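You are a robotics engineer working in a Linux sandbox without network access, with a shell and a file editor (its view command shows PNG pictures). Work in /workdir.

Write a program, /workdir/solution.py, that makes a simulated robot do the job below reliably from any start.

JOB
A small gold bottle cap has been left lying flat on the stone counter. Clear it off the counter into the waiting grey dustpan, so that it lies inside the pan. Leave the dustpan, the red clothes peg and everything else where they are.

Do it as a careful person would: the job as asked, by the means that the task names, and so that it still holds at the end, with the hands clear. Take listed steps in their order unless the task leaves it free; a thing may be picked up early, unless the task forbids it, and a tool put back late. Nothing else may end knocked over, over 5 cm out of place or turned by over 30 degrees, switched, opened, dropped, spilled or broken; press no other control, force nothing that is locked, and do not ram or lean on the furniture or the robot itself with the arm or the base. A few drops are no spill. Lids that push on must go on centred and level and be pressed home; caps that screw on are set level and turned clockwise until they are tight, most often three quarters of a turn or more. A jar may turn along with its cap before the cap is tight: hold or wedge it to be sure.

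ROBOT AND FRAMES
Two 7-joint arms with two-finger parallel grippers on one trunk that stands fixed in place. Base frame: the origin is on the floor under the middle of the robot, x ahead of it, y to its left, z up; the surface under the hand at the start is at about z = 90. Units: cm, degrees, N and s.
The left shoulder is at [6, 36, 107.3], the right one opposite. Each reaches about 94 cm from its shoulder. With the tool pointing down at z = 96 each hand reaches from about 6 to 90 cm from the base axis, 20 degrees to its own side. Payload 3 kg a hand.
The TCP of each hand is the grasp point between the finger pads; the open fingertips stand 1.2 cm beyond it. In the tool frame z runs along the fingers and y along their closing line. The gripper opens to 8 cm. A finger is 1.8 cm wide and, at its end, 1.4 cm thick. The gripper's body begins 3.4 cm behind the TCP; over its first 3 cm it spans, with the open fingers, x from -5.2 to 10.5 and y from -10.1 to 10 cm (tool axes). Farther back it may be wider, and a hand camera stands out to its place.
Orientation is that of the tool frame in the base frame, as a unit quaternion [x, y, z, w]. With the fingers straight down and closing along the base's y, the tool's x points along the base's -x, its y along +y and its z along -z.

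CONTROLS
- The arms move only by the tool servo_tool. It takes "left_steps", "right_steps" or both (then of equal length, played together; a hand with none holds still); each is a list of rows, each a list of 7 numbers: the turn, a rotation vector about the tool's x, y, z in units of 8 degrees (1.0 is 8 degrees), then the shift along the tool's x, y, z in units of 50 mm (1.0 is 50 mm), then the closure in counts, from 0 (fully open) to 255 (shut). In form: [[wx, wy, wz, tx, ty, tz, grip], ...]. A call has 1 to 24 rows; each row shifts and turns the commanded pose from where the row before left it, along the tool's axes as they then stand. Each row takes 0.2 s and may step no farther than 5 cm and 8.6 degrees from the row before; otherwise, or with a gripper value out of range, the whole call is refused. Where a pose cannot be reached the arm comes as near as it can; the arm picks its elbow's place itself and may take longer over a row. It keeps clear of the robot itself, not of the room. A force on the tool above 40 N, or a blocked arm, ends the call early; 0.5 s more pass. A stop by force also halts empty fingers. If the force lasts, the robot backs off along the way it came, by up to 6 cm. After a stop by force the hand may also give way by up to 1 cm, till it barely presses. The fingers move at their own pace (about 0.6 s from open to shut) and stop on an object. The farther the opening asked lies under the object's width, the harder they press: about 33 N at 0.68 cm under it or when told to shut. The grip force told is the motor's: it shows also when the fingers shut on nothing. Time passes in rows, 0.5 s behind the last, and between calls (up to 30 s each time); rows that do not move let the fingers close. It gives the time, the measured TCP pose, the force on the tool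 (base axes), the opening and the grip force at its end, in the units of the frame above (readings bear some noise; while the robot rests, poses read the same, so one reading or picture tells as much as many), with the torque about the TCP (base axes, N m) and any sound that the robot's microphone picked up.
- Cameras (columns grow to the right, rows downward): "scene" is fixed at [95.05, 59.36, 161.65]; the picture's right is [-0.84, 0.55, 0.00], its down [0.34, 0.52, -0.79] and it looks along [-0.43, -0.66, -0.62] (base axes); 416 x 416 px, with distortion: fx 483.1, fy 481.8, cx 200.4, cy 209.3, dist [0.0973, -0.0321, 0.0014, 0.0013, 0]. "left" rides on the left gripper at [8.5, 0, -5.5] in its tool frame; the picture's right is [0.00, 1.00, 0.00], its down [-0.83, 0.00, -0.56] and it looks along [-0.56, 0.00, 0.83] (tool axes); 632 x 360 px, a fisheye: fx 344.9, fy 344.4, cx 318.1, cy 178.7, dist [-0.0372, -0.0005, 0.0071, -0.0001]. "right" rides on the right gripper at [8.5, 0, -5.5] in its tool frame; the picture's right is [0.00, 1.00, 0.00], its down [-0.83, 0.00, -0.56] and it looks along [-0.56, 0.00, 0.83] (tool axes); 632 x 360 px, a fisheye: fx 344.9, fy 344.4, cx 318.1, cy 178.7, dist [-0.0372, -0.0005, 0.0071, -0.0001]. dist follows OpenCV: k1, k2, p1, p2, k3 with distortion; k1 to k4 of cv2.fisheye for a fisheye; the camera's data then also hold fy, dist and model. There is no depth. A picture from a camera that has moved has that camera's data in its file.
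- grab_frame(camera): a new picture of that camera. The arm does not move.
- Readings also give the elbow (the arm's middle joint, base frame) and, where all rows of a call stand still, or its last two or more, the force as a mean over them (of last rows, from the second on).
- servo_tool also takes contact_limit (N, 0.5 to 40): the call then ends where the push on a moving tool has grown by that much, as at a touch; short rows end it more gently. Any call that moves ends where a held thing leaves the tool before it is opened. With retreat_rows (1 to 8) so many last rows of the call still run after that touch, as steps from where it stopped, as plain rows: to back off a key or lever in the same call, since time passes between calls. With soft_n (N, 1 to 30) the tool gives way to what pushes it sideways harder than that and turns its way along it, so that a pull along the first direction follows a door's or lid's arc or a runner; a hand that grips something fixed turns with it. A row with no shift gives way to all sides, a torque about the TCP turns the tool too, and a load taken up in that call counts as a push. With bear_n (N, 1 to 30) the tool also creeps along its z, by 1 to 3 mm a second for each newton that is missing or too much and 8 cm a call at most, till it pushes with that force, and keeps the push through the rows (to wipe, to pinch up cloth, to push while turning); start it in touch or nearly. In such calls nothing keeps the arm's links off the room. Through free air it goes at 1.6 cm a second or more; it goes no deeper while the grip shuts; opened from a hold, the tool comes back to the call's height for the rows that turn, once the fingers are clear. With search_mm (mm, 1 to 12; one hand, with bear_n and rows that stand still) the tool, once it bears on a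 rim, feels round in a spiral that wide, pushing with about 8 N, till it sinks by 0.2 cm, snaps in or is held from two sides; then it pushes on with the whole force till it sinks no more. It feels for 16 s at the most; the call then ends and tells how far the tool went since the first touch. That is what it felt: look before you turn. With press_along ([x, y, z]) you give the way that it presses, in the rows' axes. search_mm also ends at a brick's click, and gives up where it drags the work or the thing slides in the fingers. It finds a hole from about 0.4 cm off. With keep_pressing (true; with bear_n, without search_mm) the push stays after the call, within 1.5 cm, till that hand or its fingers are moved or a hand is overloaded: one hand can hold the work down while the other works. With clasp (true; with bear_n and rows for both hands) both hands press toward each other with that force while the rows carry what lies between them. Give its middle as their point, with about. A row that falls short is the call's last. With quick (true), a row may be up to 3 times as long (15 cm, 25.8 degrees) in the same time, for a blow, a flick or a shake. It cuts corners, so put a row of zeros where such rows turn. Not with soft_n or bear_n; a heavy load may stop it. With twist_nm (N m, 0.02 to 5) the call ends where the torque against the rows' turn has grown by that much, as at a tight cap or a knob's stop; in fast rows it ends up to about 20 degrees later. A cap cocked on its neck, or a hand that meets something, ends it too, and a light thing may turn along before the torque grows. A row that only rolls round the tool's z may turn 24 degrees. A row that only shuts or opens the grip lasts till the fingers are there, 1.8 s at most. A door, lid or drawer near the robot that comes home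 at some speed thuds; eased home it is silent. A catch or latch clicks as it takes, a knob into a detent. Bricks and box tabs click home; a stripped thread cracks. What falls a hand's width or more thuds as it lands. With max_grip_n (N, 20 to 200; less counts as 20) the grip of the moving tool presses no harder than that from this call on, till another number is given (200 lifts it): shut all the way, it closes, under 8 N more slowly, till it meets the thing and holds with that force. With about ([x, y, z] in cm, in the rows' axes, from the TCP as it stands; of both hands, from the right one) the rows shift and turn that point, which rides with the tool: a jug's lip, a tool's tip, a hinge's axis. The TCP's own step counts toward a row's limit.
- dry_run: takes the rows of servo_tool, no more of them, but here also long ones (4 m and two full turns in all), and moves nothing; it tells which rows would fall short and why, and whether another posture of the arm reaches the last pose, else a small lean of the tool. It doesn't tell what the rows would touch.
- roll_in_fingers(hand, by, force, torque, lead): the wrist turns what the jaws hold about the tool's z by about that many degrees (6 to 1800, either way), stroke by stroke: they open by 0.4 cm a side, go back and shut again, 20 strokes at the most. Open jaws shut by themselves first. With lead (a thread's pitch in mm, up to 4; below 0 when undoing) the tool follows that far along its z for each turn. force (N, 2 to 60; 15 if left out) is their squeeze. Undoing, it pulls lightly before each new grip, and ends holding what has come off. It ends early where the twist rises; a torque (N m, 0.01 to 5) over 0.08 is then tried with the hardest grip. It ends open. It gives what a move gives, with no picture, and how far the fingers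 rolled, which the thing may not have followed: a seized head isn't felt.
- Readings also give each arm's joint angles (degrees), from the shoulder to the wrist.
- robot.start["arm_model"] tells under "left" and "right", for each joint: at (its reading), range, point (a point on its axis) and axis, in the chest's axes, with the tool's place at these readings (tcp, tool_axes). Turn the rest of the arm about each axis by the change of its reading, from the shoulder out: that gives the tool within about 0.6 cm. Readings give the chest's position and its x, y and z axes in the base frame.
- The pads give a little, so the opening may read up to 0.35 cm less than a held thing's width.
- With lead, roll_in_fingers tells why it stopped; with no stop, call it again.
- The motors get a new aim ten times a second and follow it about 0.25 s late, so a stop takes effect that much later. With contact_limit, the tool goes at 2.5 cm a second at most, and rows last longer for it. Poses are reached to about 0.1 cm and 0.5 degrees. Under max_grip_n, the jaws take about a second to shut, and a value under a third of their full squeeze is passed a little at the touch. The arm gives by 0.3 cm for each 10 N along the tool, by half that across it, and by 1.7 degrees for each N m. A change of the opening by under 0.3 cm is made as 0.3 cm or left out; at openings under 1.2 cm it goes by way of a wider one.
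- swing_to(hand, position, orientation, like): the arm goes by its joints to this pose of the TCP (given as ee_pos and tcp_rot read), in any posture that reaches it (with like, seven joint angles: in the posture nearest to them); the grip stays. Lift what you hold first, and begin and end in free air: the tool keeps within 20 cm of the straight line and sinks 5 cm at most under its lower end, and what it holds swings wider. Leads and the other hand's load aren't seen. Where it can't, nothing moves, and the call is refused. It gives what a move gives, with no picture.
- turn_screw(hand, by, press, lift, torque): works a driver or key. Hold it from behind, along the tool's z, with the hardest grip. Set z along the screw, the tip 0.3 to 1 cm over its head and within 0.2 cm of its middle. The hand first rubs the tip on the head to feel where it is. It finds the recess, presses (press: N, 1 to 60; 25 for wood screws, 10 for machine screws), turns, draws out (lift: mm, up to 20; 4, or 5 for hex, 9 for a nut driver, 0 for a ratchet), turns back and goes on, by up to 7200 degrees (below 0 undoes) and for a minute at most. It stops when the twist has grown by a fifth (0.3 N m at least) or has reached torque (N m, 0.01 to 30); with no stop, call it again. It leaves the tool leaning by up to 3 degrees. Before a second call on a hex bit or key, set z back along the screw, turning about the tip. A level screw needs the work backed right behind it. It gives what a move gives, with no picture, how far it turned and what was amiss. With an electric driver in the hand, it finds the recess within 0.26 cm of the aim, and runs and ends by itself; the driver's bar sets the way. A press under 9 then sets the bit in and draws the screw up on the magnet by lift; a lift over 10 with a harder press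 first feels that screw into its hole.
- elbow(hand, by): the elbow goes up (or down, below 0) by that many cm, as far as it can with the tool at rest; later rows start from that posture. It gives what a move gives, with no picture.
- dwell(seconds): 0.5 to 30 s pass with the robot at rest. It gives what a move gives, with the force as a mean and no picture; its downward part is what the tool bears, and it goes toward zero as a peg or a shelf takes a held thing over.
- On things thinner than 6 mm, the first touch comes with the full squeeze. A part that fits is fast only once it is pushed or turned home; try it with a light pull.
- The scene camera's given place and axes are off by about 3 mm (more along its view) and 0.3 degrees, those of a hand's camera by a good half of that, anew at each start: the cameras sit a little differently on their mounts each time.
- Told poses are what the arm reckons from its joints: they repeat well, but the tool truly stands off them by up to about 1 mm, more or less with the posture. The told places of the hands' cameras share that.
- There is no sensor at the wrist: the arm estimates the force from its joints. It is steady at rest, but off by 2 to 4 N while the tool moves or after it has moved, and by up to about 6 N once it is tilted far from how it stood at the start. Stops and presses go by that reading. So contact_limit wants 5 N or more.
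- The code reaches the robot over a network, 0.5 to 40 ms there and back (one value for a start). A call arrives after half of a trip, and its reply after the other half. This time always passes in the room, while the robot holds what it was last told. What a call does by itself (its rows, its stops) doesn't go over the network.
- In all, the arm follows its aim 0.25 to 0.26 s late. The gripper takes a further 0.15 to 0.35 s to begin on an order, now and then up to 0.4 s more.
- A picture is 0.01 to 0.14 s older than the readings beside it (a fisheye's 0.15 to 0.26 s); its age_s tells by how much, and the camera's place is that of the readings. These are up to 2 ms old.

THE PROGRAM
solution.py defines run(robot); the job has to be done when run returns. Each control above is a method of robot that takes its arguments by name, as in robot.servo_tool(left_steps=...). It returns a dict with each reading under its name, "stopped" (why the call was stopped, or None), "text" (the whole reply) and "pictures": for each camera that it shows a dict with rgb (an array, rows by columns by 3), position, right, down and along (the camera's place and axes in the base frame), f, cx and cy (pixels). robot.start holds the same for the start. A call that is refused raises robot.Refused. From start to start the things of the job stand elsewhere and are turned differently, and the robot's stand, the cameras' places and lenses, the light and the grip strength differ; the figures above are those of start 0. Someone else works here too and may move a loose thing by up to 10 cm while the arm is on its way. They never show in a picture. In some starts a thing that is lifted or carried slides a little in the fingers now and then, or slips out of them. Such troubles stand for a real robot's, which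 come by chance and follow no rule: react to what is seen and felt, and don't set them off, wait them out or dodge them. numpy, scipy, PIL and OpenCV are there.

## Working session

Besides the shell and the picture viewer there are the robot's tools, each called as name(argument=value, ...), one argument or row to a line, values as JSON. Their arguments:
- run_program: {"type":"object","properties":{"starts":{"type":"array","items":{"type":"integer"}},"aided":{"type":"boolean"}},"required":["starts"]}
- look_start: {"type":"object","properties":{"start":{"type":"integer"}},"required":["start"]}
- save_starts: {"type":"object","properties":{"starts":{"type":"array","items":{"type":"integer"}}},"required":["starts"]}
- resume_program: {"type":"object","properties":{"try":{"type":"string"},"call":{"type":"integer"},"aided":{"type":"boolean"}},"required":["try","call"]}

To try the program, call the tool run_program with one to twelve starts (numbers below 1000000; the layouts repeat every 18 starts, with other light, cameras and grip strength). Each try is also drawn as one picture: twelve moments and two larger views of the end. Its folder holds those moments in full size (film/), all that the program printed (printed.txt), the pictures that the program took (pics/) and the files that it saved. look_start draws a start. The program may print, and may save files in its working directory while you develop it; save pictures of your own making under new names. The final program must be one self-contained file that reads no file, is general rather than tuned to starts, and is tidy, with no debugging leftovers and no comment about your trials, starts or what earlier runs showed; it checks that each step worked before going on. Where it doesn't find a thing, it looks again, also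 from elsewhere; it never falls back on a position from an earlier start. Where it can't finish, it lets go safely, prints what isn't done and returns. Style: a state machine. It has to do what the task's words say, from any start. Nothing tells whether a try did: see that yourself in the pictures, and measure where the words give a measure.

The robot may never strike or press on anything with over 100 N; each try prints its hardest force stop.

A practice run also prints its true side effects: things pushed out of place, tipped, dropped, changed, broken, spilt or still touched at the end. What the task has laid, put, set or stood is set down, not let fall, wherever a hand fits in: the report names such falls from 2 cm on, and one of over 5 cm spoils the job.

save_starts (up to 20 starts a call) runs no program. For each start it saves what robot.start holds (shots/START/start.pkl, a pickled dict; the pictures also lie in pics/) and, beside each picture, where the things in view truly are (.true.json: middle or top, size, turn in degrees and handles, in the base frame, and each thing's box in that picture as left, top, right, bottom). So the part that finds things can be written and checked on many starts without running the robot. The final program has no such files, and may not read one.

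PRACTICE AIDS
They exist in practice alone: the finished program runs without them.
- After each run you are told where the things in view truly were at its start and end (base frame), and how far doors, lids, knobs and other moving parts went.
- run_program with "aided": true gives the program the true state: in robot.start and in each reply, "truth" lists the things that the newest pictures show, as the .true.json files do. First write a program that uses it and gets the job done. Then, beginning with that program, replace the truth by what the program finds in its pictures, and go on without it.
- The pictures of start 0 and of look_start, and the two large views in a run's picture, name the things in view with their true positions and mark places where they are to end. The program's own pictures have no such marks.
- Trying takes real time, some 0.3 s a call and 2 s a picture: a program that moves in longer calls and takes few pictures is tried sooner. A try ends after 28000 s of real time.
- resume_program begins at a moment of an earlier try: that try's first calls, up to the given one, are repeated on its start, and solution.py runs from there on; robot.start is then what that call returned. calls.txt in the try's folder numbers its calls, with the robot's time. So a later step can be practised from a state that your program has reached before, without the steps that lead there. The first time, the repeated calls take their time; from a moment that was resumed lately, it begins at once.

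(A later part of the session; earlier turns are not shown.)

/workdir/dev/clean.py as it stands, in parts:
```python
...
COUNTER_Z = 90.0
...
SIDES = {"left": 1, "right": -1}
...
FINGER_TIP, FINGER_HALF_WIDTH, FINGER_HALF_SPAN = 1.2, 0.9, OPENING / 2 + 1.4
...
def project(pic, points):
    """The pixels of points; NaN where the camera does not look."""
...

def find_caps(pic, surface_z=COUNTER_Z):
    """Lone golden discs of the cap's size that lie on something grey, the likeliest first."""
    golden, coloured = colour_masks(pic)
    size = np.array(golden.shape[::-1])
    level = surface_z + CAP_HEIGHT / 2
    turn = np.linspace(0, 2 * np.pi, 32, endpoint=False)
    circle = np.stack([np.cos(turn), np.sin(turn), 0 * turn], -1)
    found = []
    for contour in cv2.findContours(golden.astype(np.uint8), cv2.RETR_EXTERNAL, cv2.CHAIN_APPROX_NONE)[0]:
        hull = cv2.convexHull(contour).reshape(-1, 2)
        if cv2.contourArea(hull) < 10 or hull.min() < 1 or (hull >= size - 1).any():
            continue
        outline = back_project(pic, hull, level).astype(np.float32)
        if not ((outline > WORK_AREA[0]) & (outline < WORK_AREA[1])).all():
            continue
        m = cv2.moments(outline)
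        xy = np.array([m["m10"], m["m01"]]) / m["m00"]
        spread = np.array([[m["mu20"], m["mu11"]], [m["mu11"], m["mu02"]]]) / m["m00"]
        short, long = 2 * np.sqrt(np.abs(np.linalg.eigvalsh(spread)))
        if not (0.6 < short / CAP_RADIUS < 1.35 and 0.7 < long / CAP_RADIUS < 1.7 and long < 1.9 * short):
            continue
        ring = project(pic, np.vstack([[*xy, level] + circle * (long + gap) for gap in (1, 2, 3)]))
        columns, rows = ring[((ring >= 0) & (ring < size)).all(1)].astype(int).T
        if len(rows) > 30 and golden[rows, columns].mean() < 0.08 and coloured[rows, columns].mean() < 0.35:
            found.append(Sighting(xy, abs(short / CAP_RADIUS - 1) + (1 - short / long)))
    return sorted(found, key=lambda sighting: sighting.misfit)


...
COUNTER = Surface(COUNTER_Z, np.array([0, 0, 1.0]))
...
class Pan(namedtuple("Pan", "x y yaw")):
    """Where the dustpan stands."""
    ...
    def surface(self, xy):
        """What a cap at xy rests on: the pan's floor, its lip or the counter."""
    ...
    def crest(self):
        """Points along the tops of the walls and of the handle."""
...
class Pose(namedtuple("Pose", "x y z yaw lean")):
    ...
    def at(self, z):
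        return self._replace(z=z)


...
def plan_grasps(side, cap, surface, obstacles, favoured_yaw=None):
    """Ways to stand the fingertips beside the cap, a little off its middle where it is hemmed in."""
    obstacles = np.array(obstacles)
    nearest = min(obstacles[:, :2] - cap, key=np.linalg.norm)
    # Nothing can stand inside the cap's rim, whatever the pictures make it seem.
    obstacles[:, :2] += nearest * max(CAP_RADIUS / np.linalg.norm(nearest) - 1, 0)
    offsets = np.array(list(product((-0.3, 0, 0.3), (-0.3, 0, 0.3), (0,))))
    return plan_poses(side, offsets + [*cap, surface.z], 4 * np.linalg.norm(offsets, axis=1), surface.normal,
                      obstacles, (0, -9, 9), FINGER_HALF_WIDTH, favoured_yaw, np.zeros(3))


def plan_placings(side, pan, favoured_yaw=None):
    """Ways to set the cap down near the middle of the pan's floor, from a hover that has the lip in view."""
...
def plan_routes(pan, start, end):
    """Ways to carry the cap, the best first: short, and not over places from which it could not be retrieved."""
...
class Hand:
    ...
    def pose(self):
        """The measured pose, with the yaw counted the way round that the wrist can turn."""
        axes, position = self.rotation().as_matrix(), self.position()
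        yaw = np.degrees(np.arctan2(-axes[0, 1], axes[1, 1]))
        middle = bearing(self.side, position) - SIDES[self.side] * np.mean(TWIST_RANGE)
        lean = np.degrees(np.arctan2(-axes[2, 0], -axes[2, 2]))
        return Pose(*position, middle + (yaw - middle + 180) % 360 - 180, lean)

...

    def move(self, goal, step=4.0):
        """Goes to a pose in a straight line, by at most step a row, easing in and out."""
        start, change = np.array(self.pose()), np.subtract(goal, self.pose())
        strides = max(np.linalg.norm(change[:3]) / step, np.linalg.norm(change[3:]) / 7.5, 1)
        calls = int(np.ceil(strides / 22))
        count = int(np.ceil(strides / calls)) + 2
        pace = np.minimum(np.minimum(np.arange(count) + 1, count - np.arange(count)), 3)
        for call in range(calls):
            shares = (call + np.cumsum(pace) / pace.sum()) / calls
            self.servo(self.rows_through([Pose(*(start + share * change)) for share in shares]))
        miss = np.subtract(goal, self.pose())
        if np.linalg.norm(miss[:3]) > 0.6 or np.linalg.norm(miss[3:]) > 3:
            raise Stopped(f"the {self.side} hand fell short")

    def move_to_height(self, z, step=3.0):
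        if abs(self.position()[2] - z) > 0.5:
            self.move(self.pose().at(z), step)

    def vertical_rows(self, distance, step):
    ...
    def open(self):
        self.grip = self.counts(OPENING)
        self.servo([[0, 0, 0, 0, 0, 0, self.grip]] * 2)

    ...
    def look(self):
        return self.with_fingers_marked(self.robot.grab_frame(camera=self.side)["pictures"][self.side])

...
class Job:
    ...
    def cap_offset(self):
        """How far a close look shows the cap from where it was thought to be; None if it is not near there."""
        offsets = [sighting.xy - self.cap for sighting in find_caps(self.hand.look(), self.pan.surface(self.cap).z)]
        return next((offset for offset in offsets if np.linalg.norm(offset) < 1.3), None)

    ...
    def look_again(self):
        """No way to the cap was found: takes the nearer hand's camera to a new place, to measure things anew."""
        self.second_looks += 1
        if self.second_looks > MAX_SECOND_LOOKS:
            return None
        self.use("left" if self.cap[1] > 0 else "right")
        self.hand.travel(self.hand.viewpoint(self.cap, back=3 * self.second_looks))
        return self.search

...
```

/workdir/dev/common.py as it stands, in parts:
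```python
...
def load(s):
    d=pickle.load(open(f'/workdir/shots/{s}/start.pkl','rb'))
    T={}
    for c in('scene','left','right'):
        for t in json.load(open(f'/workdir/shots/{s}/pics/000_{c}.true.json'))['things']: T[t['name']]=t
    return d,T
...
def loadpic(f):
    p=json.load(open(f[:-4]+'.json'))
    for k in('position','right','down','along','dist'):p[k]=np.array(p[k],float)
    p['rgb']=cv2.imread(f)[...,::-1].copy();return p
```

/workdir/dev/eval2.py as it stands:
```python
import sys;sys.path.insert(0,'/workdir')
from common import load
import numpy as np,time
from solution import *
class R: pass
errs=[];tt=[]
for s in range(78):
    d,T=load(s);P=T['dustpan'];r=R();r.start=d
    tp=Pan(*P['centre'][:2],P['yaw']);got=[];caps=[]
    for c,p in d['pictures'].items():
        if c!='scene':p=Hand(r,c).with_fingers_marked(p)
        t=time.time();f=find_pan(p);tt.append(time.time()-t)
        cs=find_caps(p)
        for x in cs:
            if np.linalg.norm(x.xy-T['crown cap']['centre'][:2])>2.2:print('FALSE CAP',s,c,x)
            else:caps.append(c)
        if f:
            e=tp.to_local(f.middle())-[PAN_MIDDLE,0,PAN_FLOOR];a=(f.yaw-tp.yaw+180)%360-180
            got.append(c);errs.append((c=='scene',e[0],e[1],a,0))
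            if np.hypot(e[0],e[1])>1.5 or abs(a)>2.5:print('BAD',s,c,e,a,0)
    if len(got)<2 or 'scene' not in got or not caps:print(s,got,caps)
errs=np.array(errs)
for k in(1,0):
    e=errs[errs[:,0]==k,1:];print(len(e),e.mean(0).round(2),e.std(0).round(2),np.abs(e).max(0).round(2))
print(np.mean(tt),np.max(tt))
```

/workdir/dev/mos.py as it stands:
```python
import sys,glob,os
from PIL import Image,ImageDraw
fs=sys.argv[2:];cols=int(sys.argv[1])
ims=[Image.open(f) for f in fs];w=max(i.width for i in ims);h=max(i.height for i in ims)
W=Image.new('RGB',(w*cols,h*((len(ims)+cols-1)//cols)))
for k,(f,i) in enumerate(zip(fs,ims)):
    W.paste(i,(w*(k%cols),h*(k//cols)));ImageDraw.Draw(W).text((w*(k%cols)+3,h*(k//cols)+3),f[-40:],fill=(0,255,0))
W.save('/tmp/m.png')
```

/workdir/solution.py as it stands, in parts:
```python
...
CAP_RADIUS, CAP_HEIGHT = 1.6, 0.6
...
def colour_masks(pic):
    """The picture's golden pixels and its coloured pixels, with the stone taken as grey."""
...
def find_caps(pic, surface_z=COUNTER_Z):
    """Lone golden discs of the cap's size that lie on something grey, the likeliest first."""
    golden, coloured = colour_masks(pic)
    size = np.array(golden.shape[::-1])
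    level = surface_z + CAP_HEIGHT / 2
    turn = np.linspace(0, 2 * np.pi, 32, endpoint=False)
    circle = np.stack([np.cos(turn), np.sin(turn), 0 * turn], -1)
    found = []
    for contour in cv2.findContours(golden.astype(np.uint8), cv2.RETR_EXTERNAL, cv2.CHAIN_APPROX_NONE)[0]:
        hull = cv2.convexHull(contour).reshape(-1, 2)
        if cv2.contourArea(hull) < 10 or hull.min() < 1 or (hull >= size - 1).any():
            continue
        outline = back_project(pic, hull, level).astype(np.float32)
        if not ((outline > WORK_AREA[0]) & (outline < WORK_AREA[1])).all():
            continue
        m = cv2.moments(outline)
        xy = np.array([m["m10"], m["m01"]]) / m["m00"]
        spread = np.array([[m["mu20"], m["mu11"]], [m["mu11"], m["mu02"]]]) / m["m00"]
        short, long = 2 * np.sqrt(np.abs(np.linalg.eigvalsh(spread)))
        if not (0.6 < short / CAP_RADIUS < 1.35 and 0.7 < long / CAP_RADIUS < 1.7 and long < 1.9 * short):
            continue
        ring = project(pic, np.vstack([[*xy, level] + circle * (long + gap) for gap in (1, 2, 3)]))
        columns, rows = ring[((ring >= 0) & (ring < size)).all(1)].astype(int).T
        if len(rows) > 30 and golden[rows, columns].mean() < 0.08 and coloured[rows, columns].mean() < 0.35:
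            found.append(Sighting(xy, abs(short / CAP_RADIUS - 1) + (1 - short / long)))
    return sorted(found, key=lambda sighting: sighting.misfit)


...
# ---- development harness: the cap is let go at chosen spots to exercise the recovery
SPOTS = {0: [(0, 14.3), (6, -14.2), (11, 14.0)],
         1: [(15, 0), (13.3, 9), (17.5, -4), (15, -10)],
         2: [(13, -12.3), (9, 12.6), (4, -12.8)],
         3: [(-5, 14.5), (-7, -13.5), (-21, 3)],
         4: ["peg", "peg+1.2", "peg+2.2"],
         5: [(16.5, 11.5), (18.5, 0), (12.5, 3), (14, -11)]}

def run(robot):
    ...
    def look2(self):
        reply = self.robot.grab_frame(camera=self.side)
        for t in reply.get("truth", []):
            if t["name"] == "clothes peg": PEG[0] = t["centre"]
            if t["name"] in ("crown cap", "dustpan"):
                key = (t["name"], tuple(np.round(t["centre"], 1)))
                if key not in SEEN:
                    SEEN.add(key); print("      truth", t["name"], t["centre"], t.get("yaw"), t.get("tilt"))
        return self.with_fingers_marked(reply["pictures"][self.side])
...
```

```bash
cd /workdir; cp dev/clean.py solution.py; cat > dev/routes.py <<'EOF'
import sys;sys.path.insert(0,'/workdir')
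from common import load
import numpy as np,cv2
import solution as S
from solution import *
tiles=[]
for s in range(18):
    d,T=load(s);P=T['dustpan'];pan=Pan(*P['centre'][:2],P['yaw']);cap=np.array(T['crown cap']['centre'][:2])
    pic=d['pictures']['scene']
    k=3.2
    X,Y=np.meshgrid(np.arange(110,15,-1/k),np.arange(45,-55,-1/k),indexing='ij')
    px=np.nan_to_num(project(pic,np.stack([X,Y,0*X+90],-1)),nan=-9).astype(np.float32)
    im=cv2.remap(pic['rgb'],px[...,0],px[...,1],cv2.INTER_LINEAR)[...,::-1].copy()
    f=lambda p:(int((45-p[1])*k),int((110-p[0])*k))
    opts=[]
    for side in SIDES:
        g=plan_grasps(side,cap,COUNTER,pan.crest());p=plan_placings(side,pan)
        if g and p: opts.append((g[0].cost+p[0].cost+(side!='right'),side,g[0],p[0]))
    _,side,g,p=min(opts,key=lambda o:o[0])
    r=plan_routes(pan,g.hover,p.hover)[0]
    pts=[g.hover]+r
    for a,b in zip(pts,pts[1:]):cv2.line(im,f(a),f(b),(0,0,255),1)
    for c in pan.crest():cv2.circle(im,f(c),0,(0,255,0),1)
    cv2.circle(im,f(cap),int(10*k),(0,255,255),1)
    cv2.putText(im,f'{s} {side} {len(r)}',(3,14),0,0.5,(0,255,0),1)
    tiles.append(im)
cv2.imwrite('/tmp/m.png',np.vstack([np.hstack(tiles[i:i+6]) for i in range(0,18,6)]))
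EOF
cd dev; python3 routes.py; python3 mos.py 3 ../runs/017_start13/pics/{109,112,120,124,132,136}_left.png; cp /tmp/m.png /tmp/m2.png; python3 routes.py
```

```text
(no output)
```

View /tmp/m.png

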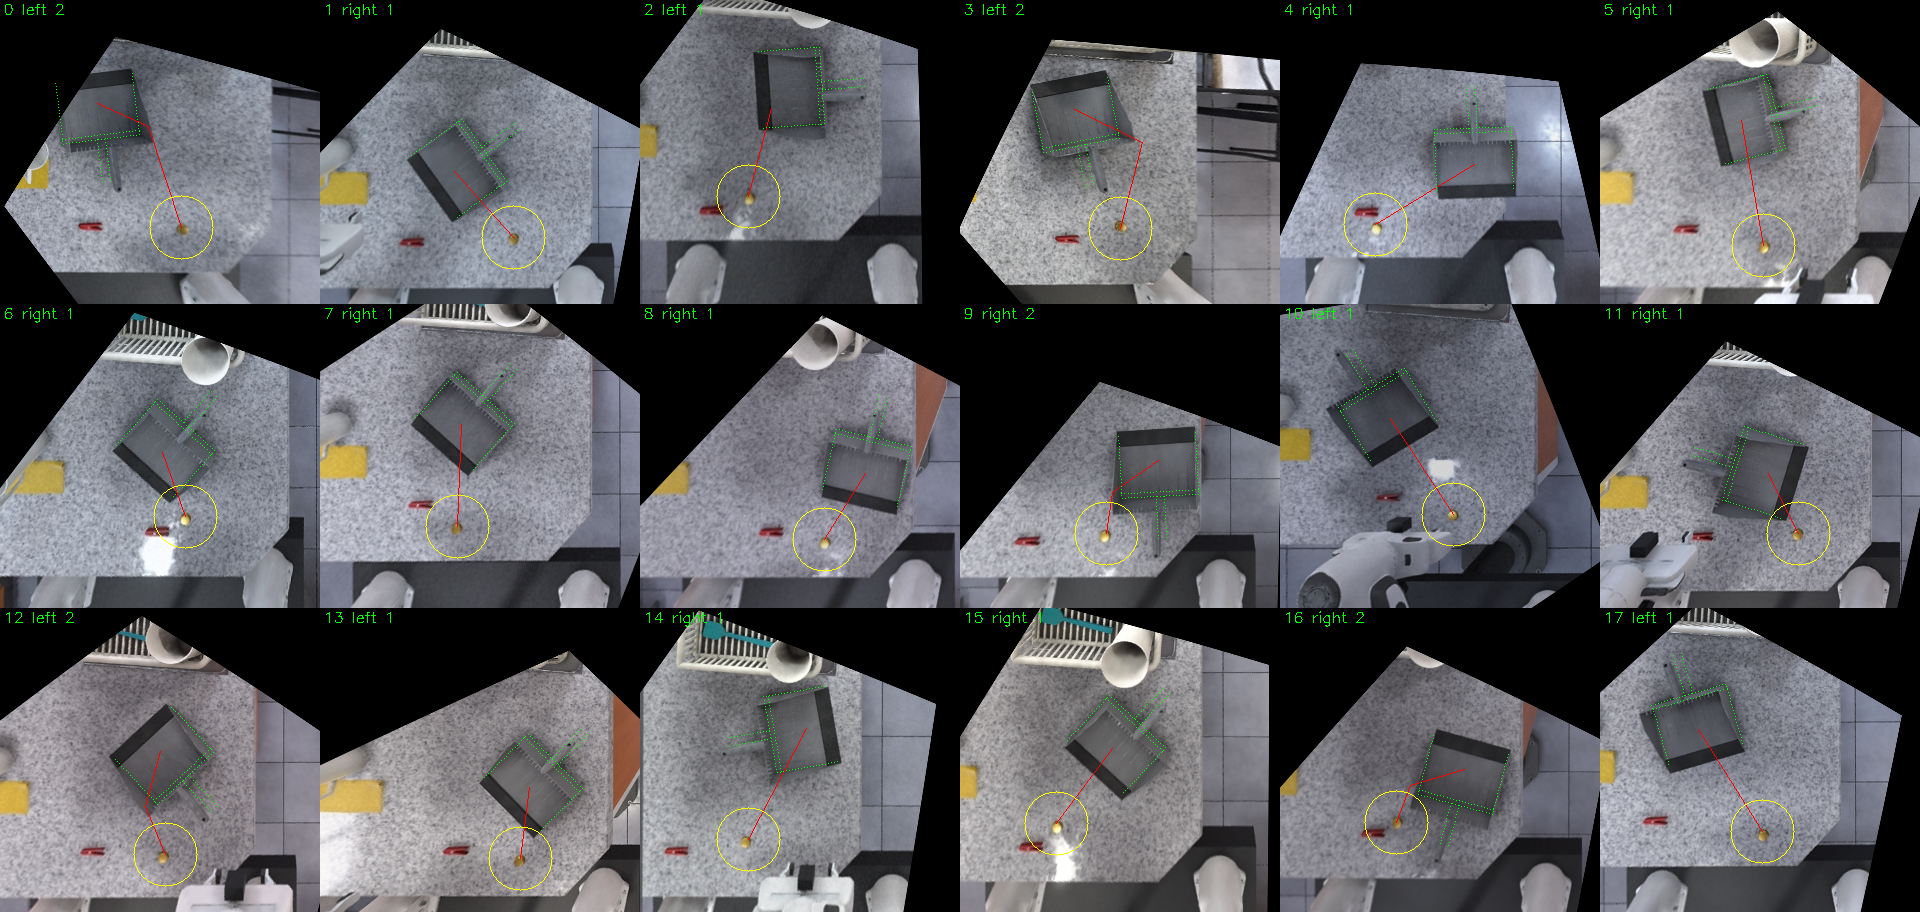

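View /tmp/m2.png

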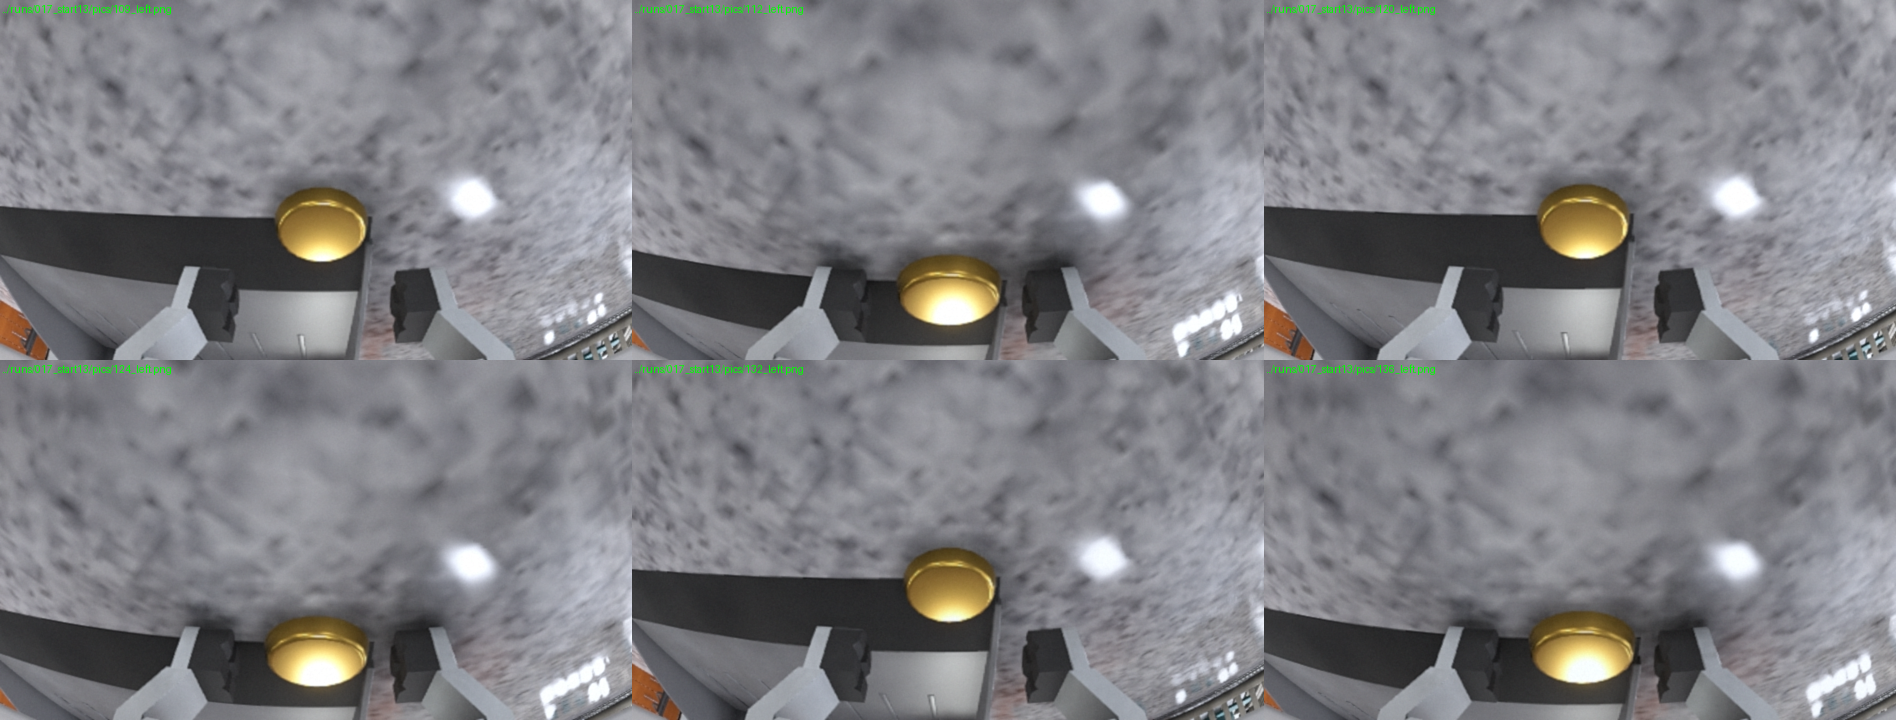

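```bash
cd /workdir/dev; cat > dbg5.py <<'EOF'
import sys;sys.path.insert(0,'/workdir')
from common import loadpic
from solution import *
ims=[]
for f in sys.argv[1:]:
    p=loadpic(f)
    g,c=colour_masks(p)
    print(f,find_caps(p,90.1))
    im=p['rgb'].copy();im[c]=(0,0,255);im[g]=(255,0,0);ims.append(im[...,::-1])
cv2.imwrite('/tmp/m.png',np.hstack(ims))
EOF
python3 dbg5.py ../runs/017_start13/pics/{112,124,136}_left.png
```

```text
../runs/017_start13/pics/112_left.png [Sighting(xy=array([54.39393207, -6.45338041]), misfit=np.float64(0.4130788508786608))]
../runs/017_start13/pics/124_left.png [Sighting(xy=array([54.36677514, -6.43804657]), misfit=np.float64(0.4114701618896933))]
../runs/017_start13/pics/136_left.png [Sighting(xy=array([54.35890914, -6.42474112]), misfit=np.float64(0.40457896623829825))]
```

View /tmp/m.png

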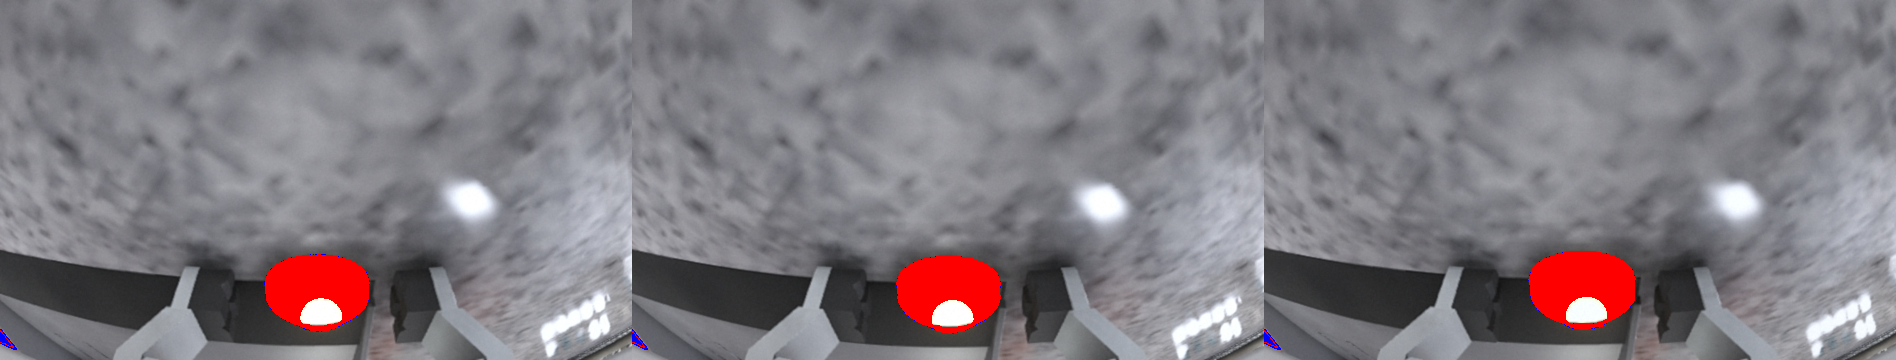

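```bash
cd /workdir/dev; cat > dbg6.py <<'EOF'
import sys;sys.path.insert(0,'/workdir')
from common import loadpic
import solution as S,inspect
src=inspect.getsource(S.find_caps).replace("        if not (0.6 <","        print('   short,long',round(short/CAP_RADIUS,2),round(long/CAP_RADIUS,2),xy)\n        if not (0.6 <").replace("        if len(rows) > 30","        print('   ring',len(rows),golden[rows, columns].mean(),coloured[rows, columns].mean())\n        if len(rows) > 30")
exec(src,S.__dict__)
for f in sys.argv[1:]:
    p=loadpic(f)
    for z in (90,90.05,90.1):
        print(f,z,S.find_caps(p,z))
EOF
python3 dbg6.py ../runs/017_start13/pics/{112,124,136}_left.png ../runs/015_start13/pics/016_left.png ../runs/015_start11/pics/016_right.png
```

```text
   short,long 1.03 1.72 [54.53194295 -6.59807343]
../runs/017_start13/pics/112_left.png 90 []
   short,long 1.02 1.7 [54.46293719 -6.52572699]
../runs/017_start13/pics/112_left.png 90.05 []
   short,long 1.01 1.69 [54.39393207 -6.45338041]
   ring 96 0.0 0.0
../runs/017_start13/pics/112_left.png 90.1 [Sighting(xy=array([54.39393207, -6.45338041]), misfit=np.float64(0.4130788508786608))]
   short,long 1.03 1.72 [54.50380707 -6.5819591 ]
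../runs/017_start13/pics/124_left.png 90 []
   short,long 1.02 1.7 [54.43529091 -6.51000274]
../runs/017_start13/pics/124_left.png 90.05 []
   short,long 1.01 1.69 [54.36677514 -6.43804657]
   ring 96 0.0 0.0
../runs/017_start13/pics/124_left.png 90.1 [Sighting(xy=array([54.36677514, -6.43804657]), misfit=np.float64(0.4114701618896933))]
   short,long 1.04 1.7 [54.493918   -6.56658951]
   ring 96 0.0 0.0
../runs/017_start13/pics/136_left.png 90 [Sighting(xy=array([54.493918  , -6.56658951]), misfit=np.float64(0.4252597233329908))]
   short,long 1.03 1.68 [54.42641371 -6.49566507]
   ring 96 0.0 0.0
../runs/017_start13/pics/136_left.png 90.05 [Sighting(xy=array([54.42641371, -6.49566507]), misfit=np.float64(0.41491933771874256))]
   short,long 1.02 1.66 [54.35890914 -6.42474112]
   ring 96 0.0 0.0
../runs/017_start13/pics/136_left.png 90.1 [Sighting(xy=array([54.35890914, -6.42474112]), misfit=np.float64(0.40457896623829825))]
   short,long 0.12 0.96 [ 22.30271113 -45.64212151]
   short,long 0.13 0.37 [ 24.2122694  -37.95575734]
   short,long 0.99 1.21 [ 31.25578856 -17.57676141]
   ring 93 0.0 0.0
../runs/015_start13/pics/016_left.png 90 [Sighting(xy=array([ 31.25578856, -17.57676141]), misfit=np.float64(0.19285030306282036))]
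   short,long 0.12 0.95 [ 22.32648866 -45.36718486]
   short,long 0.13 0.37 [ 24.22074544 -37.74240897]
   short,long 0.98 1.2 [ 31.20782555 -17.52670688]
   ring 93 0.0 0.0
../runs/015_start13/pics/016_left.png 90.05 [Sighting(xy=array([ 31.20782555, -17.52670688]), misfit=np.float64(0.2007725308873045))]
   short,long 0.11 0.95 [ 22.35026421 -45.09224832]
   short,long 0.13 0.37 [ 24.22922047 -37.52906177]
   short,long 0.97 1.19 [ 31.15986251 -17.47665293]
   ring 93 0.0 0.0
../runs/015_start13/pics/016_left.png 90.1 [Sighting(xy=array([ 31.15986251, -17.47665293]), misfit=np.float64(0.20869408565668635))]
   short,long 1.03 1.25 [ 38.33979425 -17.08066993]
   ring 96 0.0 0.0
../runs/015_start11/pics/016_right.png 90 [Sighting(xy=array([ 38.33979425, -17.08066993]), misfit=np.float64(0.2069169932908712))]
   short,long 1.03 1.24 [ 38.31942594 -17.14347343]
   ring 96 0.0 0.0
../runs/015_start11/pics/016_right.png 90.05 [Sighting(xy=array([ 38.31942594, -17.14347343]), misfit=np.float64(0.1989368818458208))]
   short,long 1.02 1.23 [ 38.29905663 -17.20627713]
   ring 96 0.0 0.0
../runs/015_start11/pics/016_right.png 90.1 [Sighting(xy=array([ 38.29905663, -17.20627713]), misfit=np.float64(0.19095664852989425))]
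```

```bash
cd /workdir; python3 - <<'EOF'
p='dev/clean.py'
s=open(p).read()
def rep(a,b):
    global s
    assert s.count(a)==1,(a,s.count(a))
    s=s.replace(a,b)
rep('''def find_caps(pic, surface_z=COUNTER_Z):
    """Lone golden discs of the cap's size that lie on something grey, the likeliest first."""
''','''def find_caps(pic, surface_z=COUNTER_Z, stretch=1.7):
    """Lone golden discs of the cap's size that lie on something grey, the likeliest first.

    Seen at a slant the cap looks longer than it is; stretch is the most that is allowed for.
    """
''')
rep('''        if not (0.6 < short / CAP_RADIUS < 1.35 and 0.7 < long / CAP_RADIUS < 1.7 and long < 1.9 * short):
''','''        if not (0.6 < short / CAP_RADIUS < 1.35 and 0.7 * CAP_RADIUS < long < stretch * min(CAP_RADIUS, 1.1 * short)):
''')
rep('''        offsets = [sighting.xy - self.cap for sighting in find_caps(self.hand.look(), self.pan.surface(self.cap).z)]
''','''        sightings = find_caps(self.hand.look(), self.pan.surface(self.cap).z, stretch=2.4)
        offsets = [sighting.xy - self.cap for sighting in sightings]
''')
rep('''    def move(self, goal, step=4.0):
        """Goes to a pose in a straight line, by at most step a row, easing in and out."""
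''','''    def head_for(self, goal, step):
        """Goes toward a pose in a straight line, by at most step a row, easing in and out."""
''')
rep('''        miss = np.subtract(goal, self.pose())
''','''
    def move(self, goal, step=4.0):
        """Goes to a pose; raises Stopped if the arm does not get there."""
        self.head_for(goal, step)
        miss = np.subtract(goal, self.pose())
''')
rep('''            self.move(self.pose().at(z), step)
''','''            self.head_for(self.pose().at(z), step)
''')
rep("back=3 * self.second_looks","back=6 * self.second_looks")
rep("obstacles, (0, -9, 9), FINGER_HALF_WIDTH","obstacles, (0, -9, 9, -18, 18), FINGER_HALF_WIDTH")
open(p,'w').write(s)
h=open('dev/probe_drop.txt').read()
h=h.replace("SPOTS = {0: [(0, 14.3), (6, -14.2), (11, 14.0)],","SPOTS = {0: [(0, -14.3), (6, -14.2), (11, -14.0), (-5, -14.5)],")
h=h.replace("2: [(13, -12.3), (9, 12.6), (4, -12.8)],","2: [(20.5, -13.0), (9, 12.6), (4, -12.8)],")
h=h.replace("1: [(15, 0), (13.3, 9), (17.5, -4), (15, -10)],","1: [(-2, -12.5), (-4.5, -12), (14, -12), (10, -12.2)],")
h=h.replace("5: [(16.5, 11.5), (18.5, 0), (12.5, 3), (14, -11)]","5: [(12, -10.5), (13, 10.5), (11.5, 0), (14.5, 12)]")
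open('dev/probe_drop.txt','w').write(h)
EOF
cp dev/clean.py solution.py; cd dev; python3 eval2.py 2>&1 | tail -8; cd ..; cat dev/clean.py dev/trace.txt dev/probe_drop.txt > solution.py
```

```text
28 ['right', 'left'] ['scene', 'left']
37 ['scene'] ['scene']
BAD 56 right [-5.71148766e-01  7.45375601e-01  5.60662627e-15] -3.1750000000000114 0
BAD 74 right [-3.96070313e-01  9.86785412e-01  5.60662627e-15] -2.6750000000000114 0
BAD 75 left [-3.45851151e-01  7.13637892e-01  5.77315973e-15] -2.8249999999999886 0
77 [ 0.01  0.06 -0.16  0.  ] [0.49 0.46 0.59 0.  ] [1.26 1.35 1.4  0.  ]
137 [ 0.01  0.08 -0.22  0.  ] [0.35 0.43 0.9  0.  ] [1.15 1.26 3.18 0.  ]
0.34653237029018563 0.713925838470459
```

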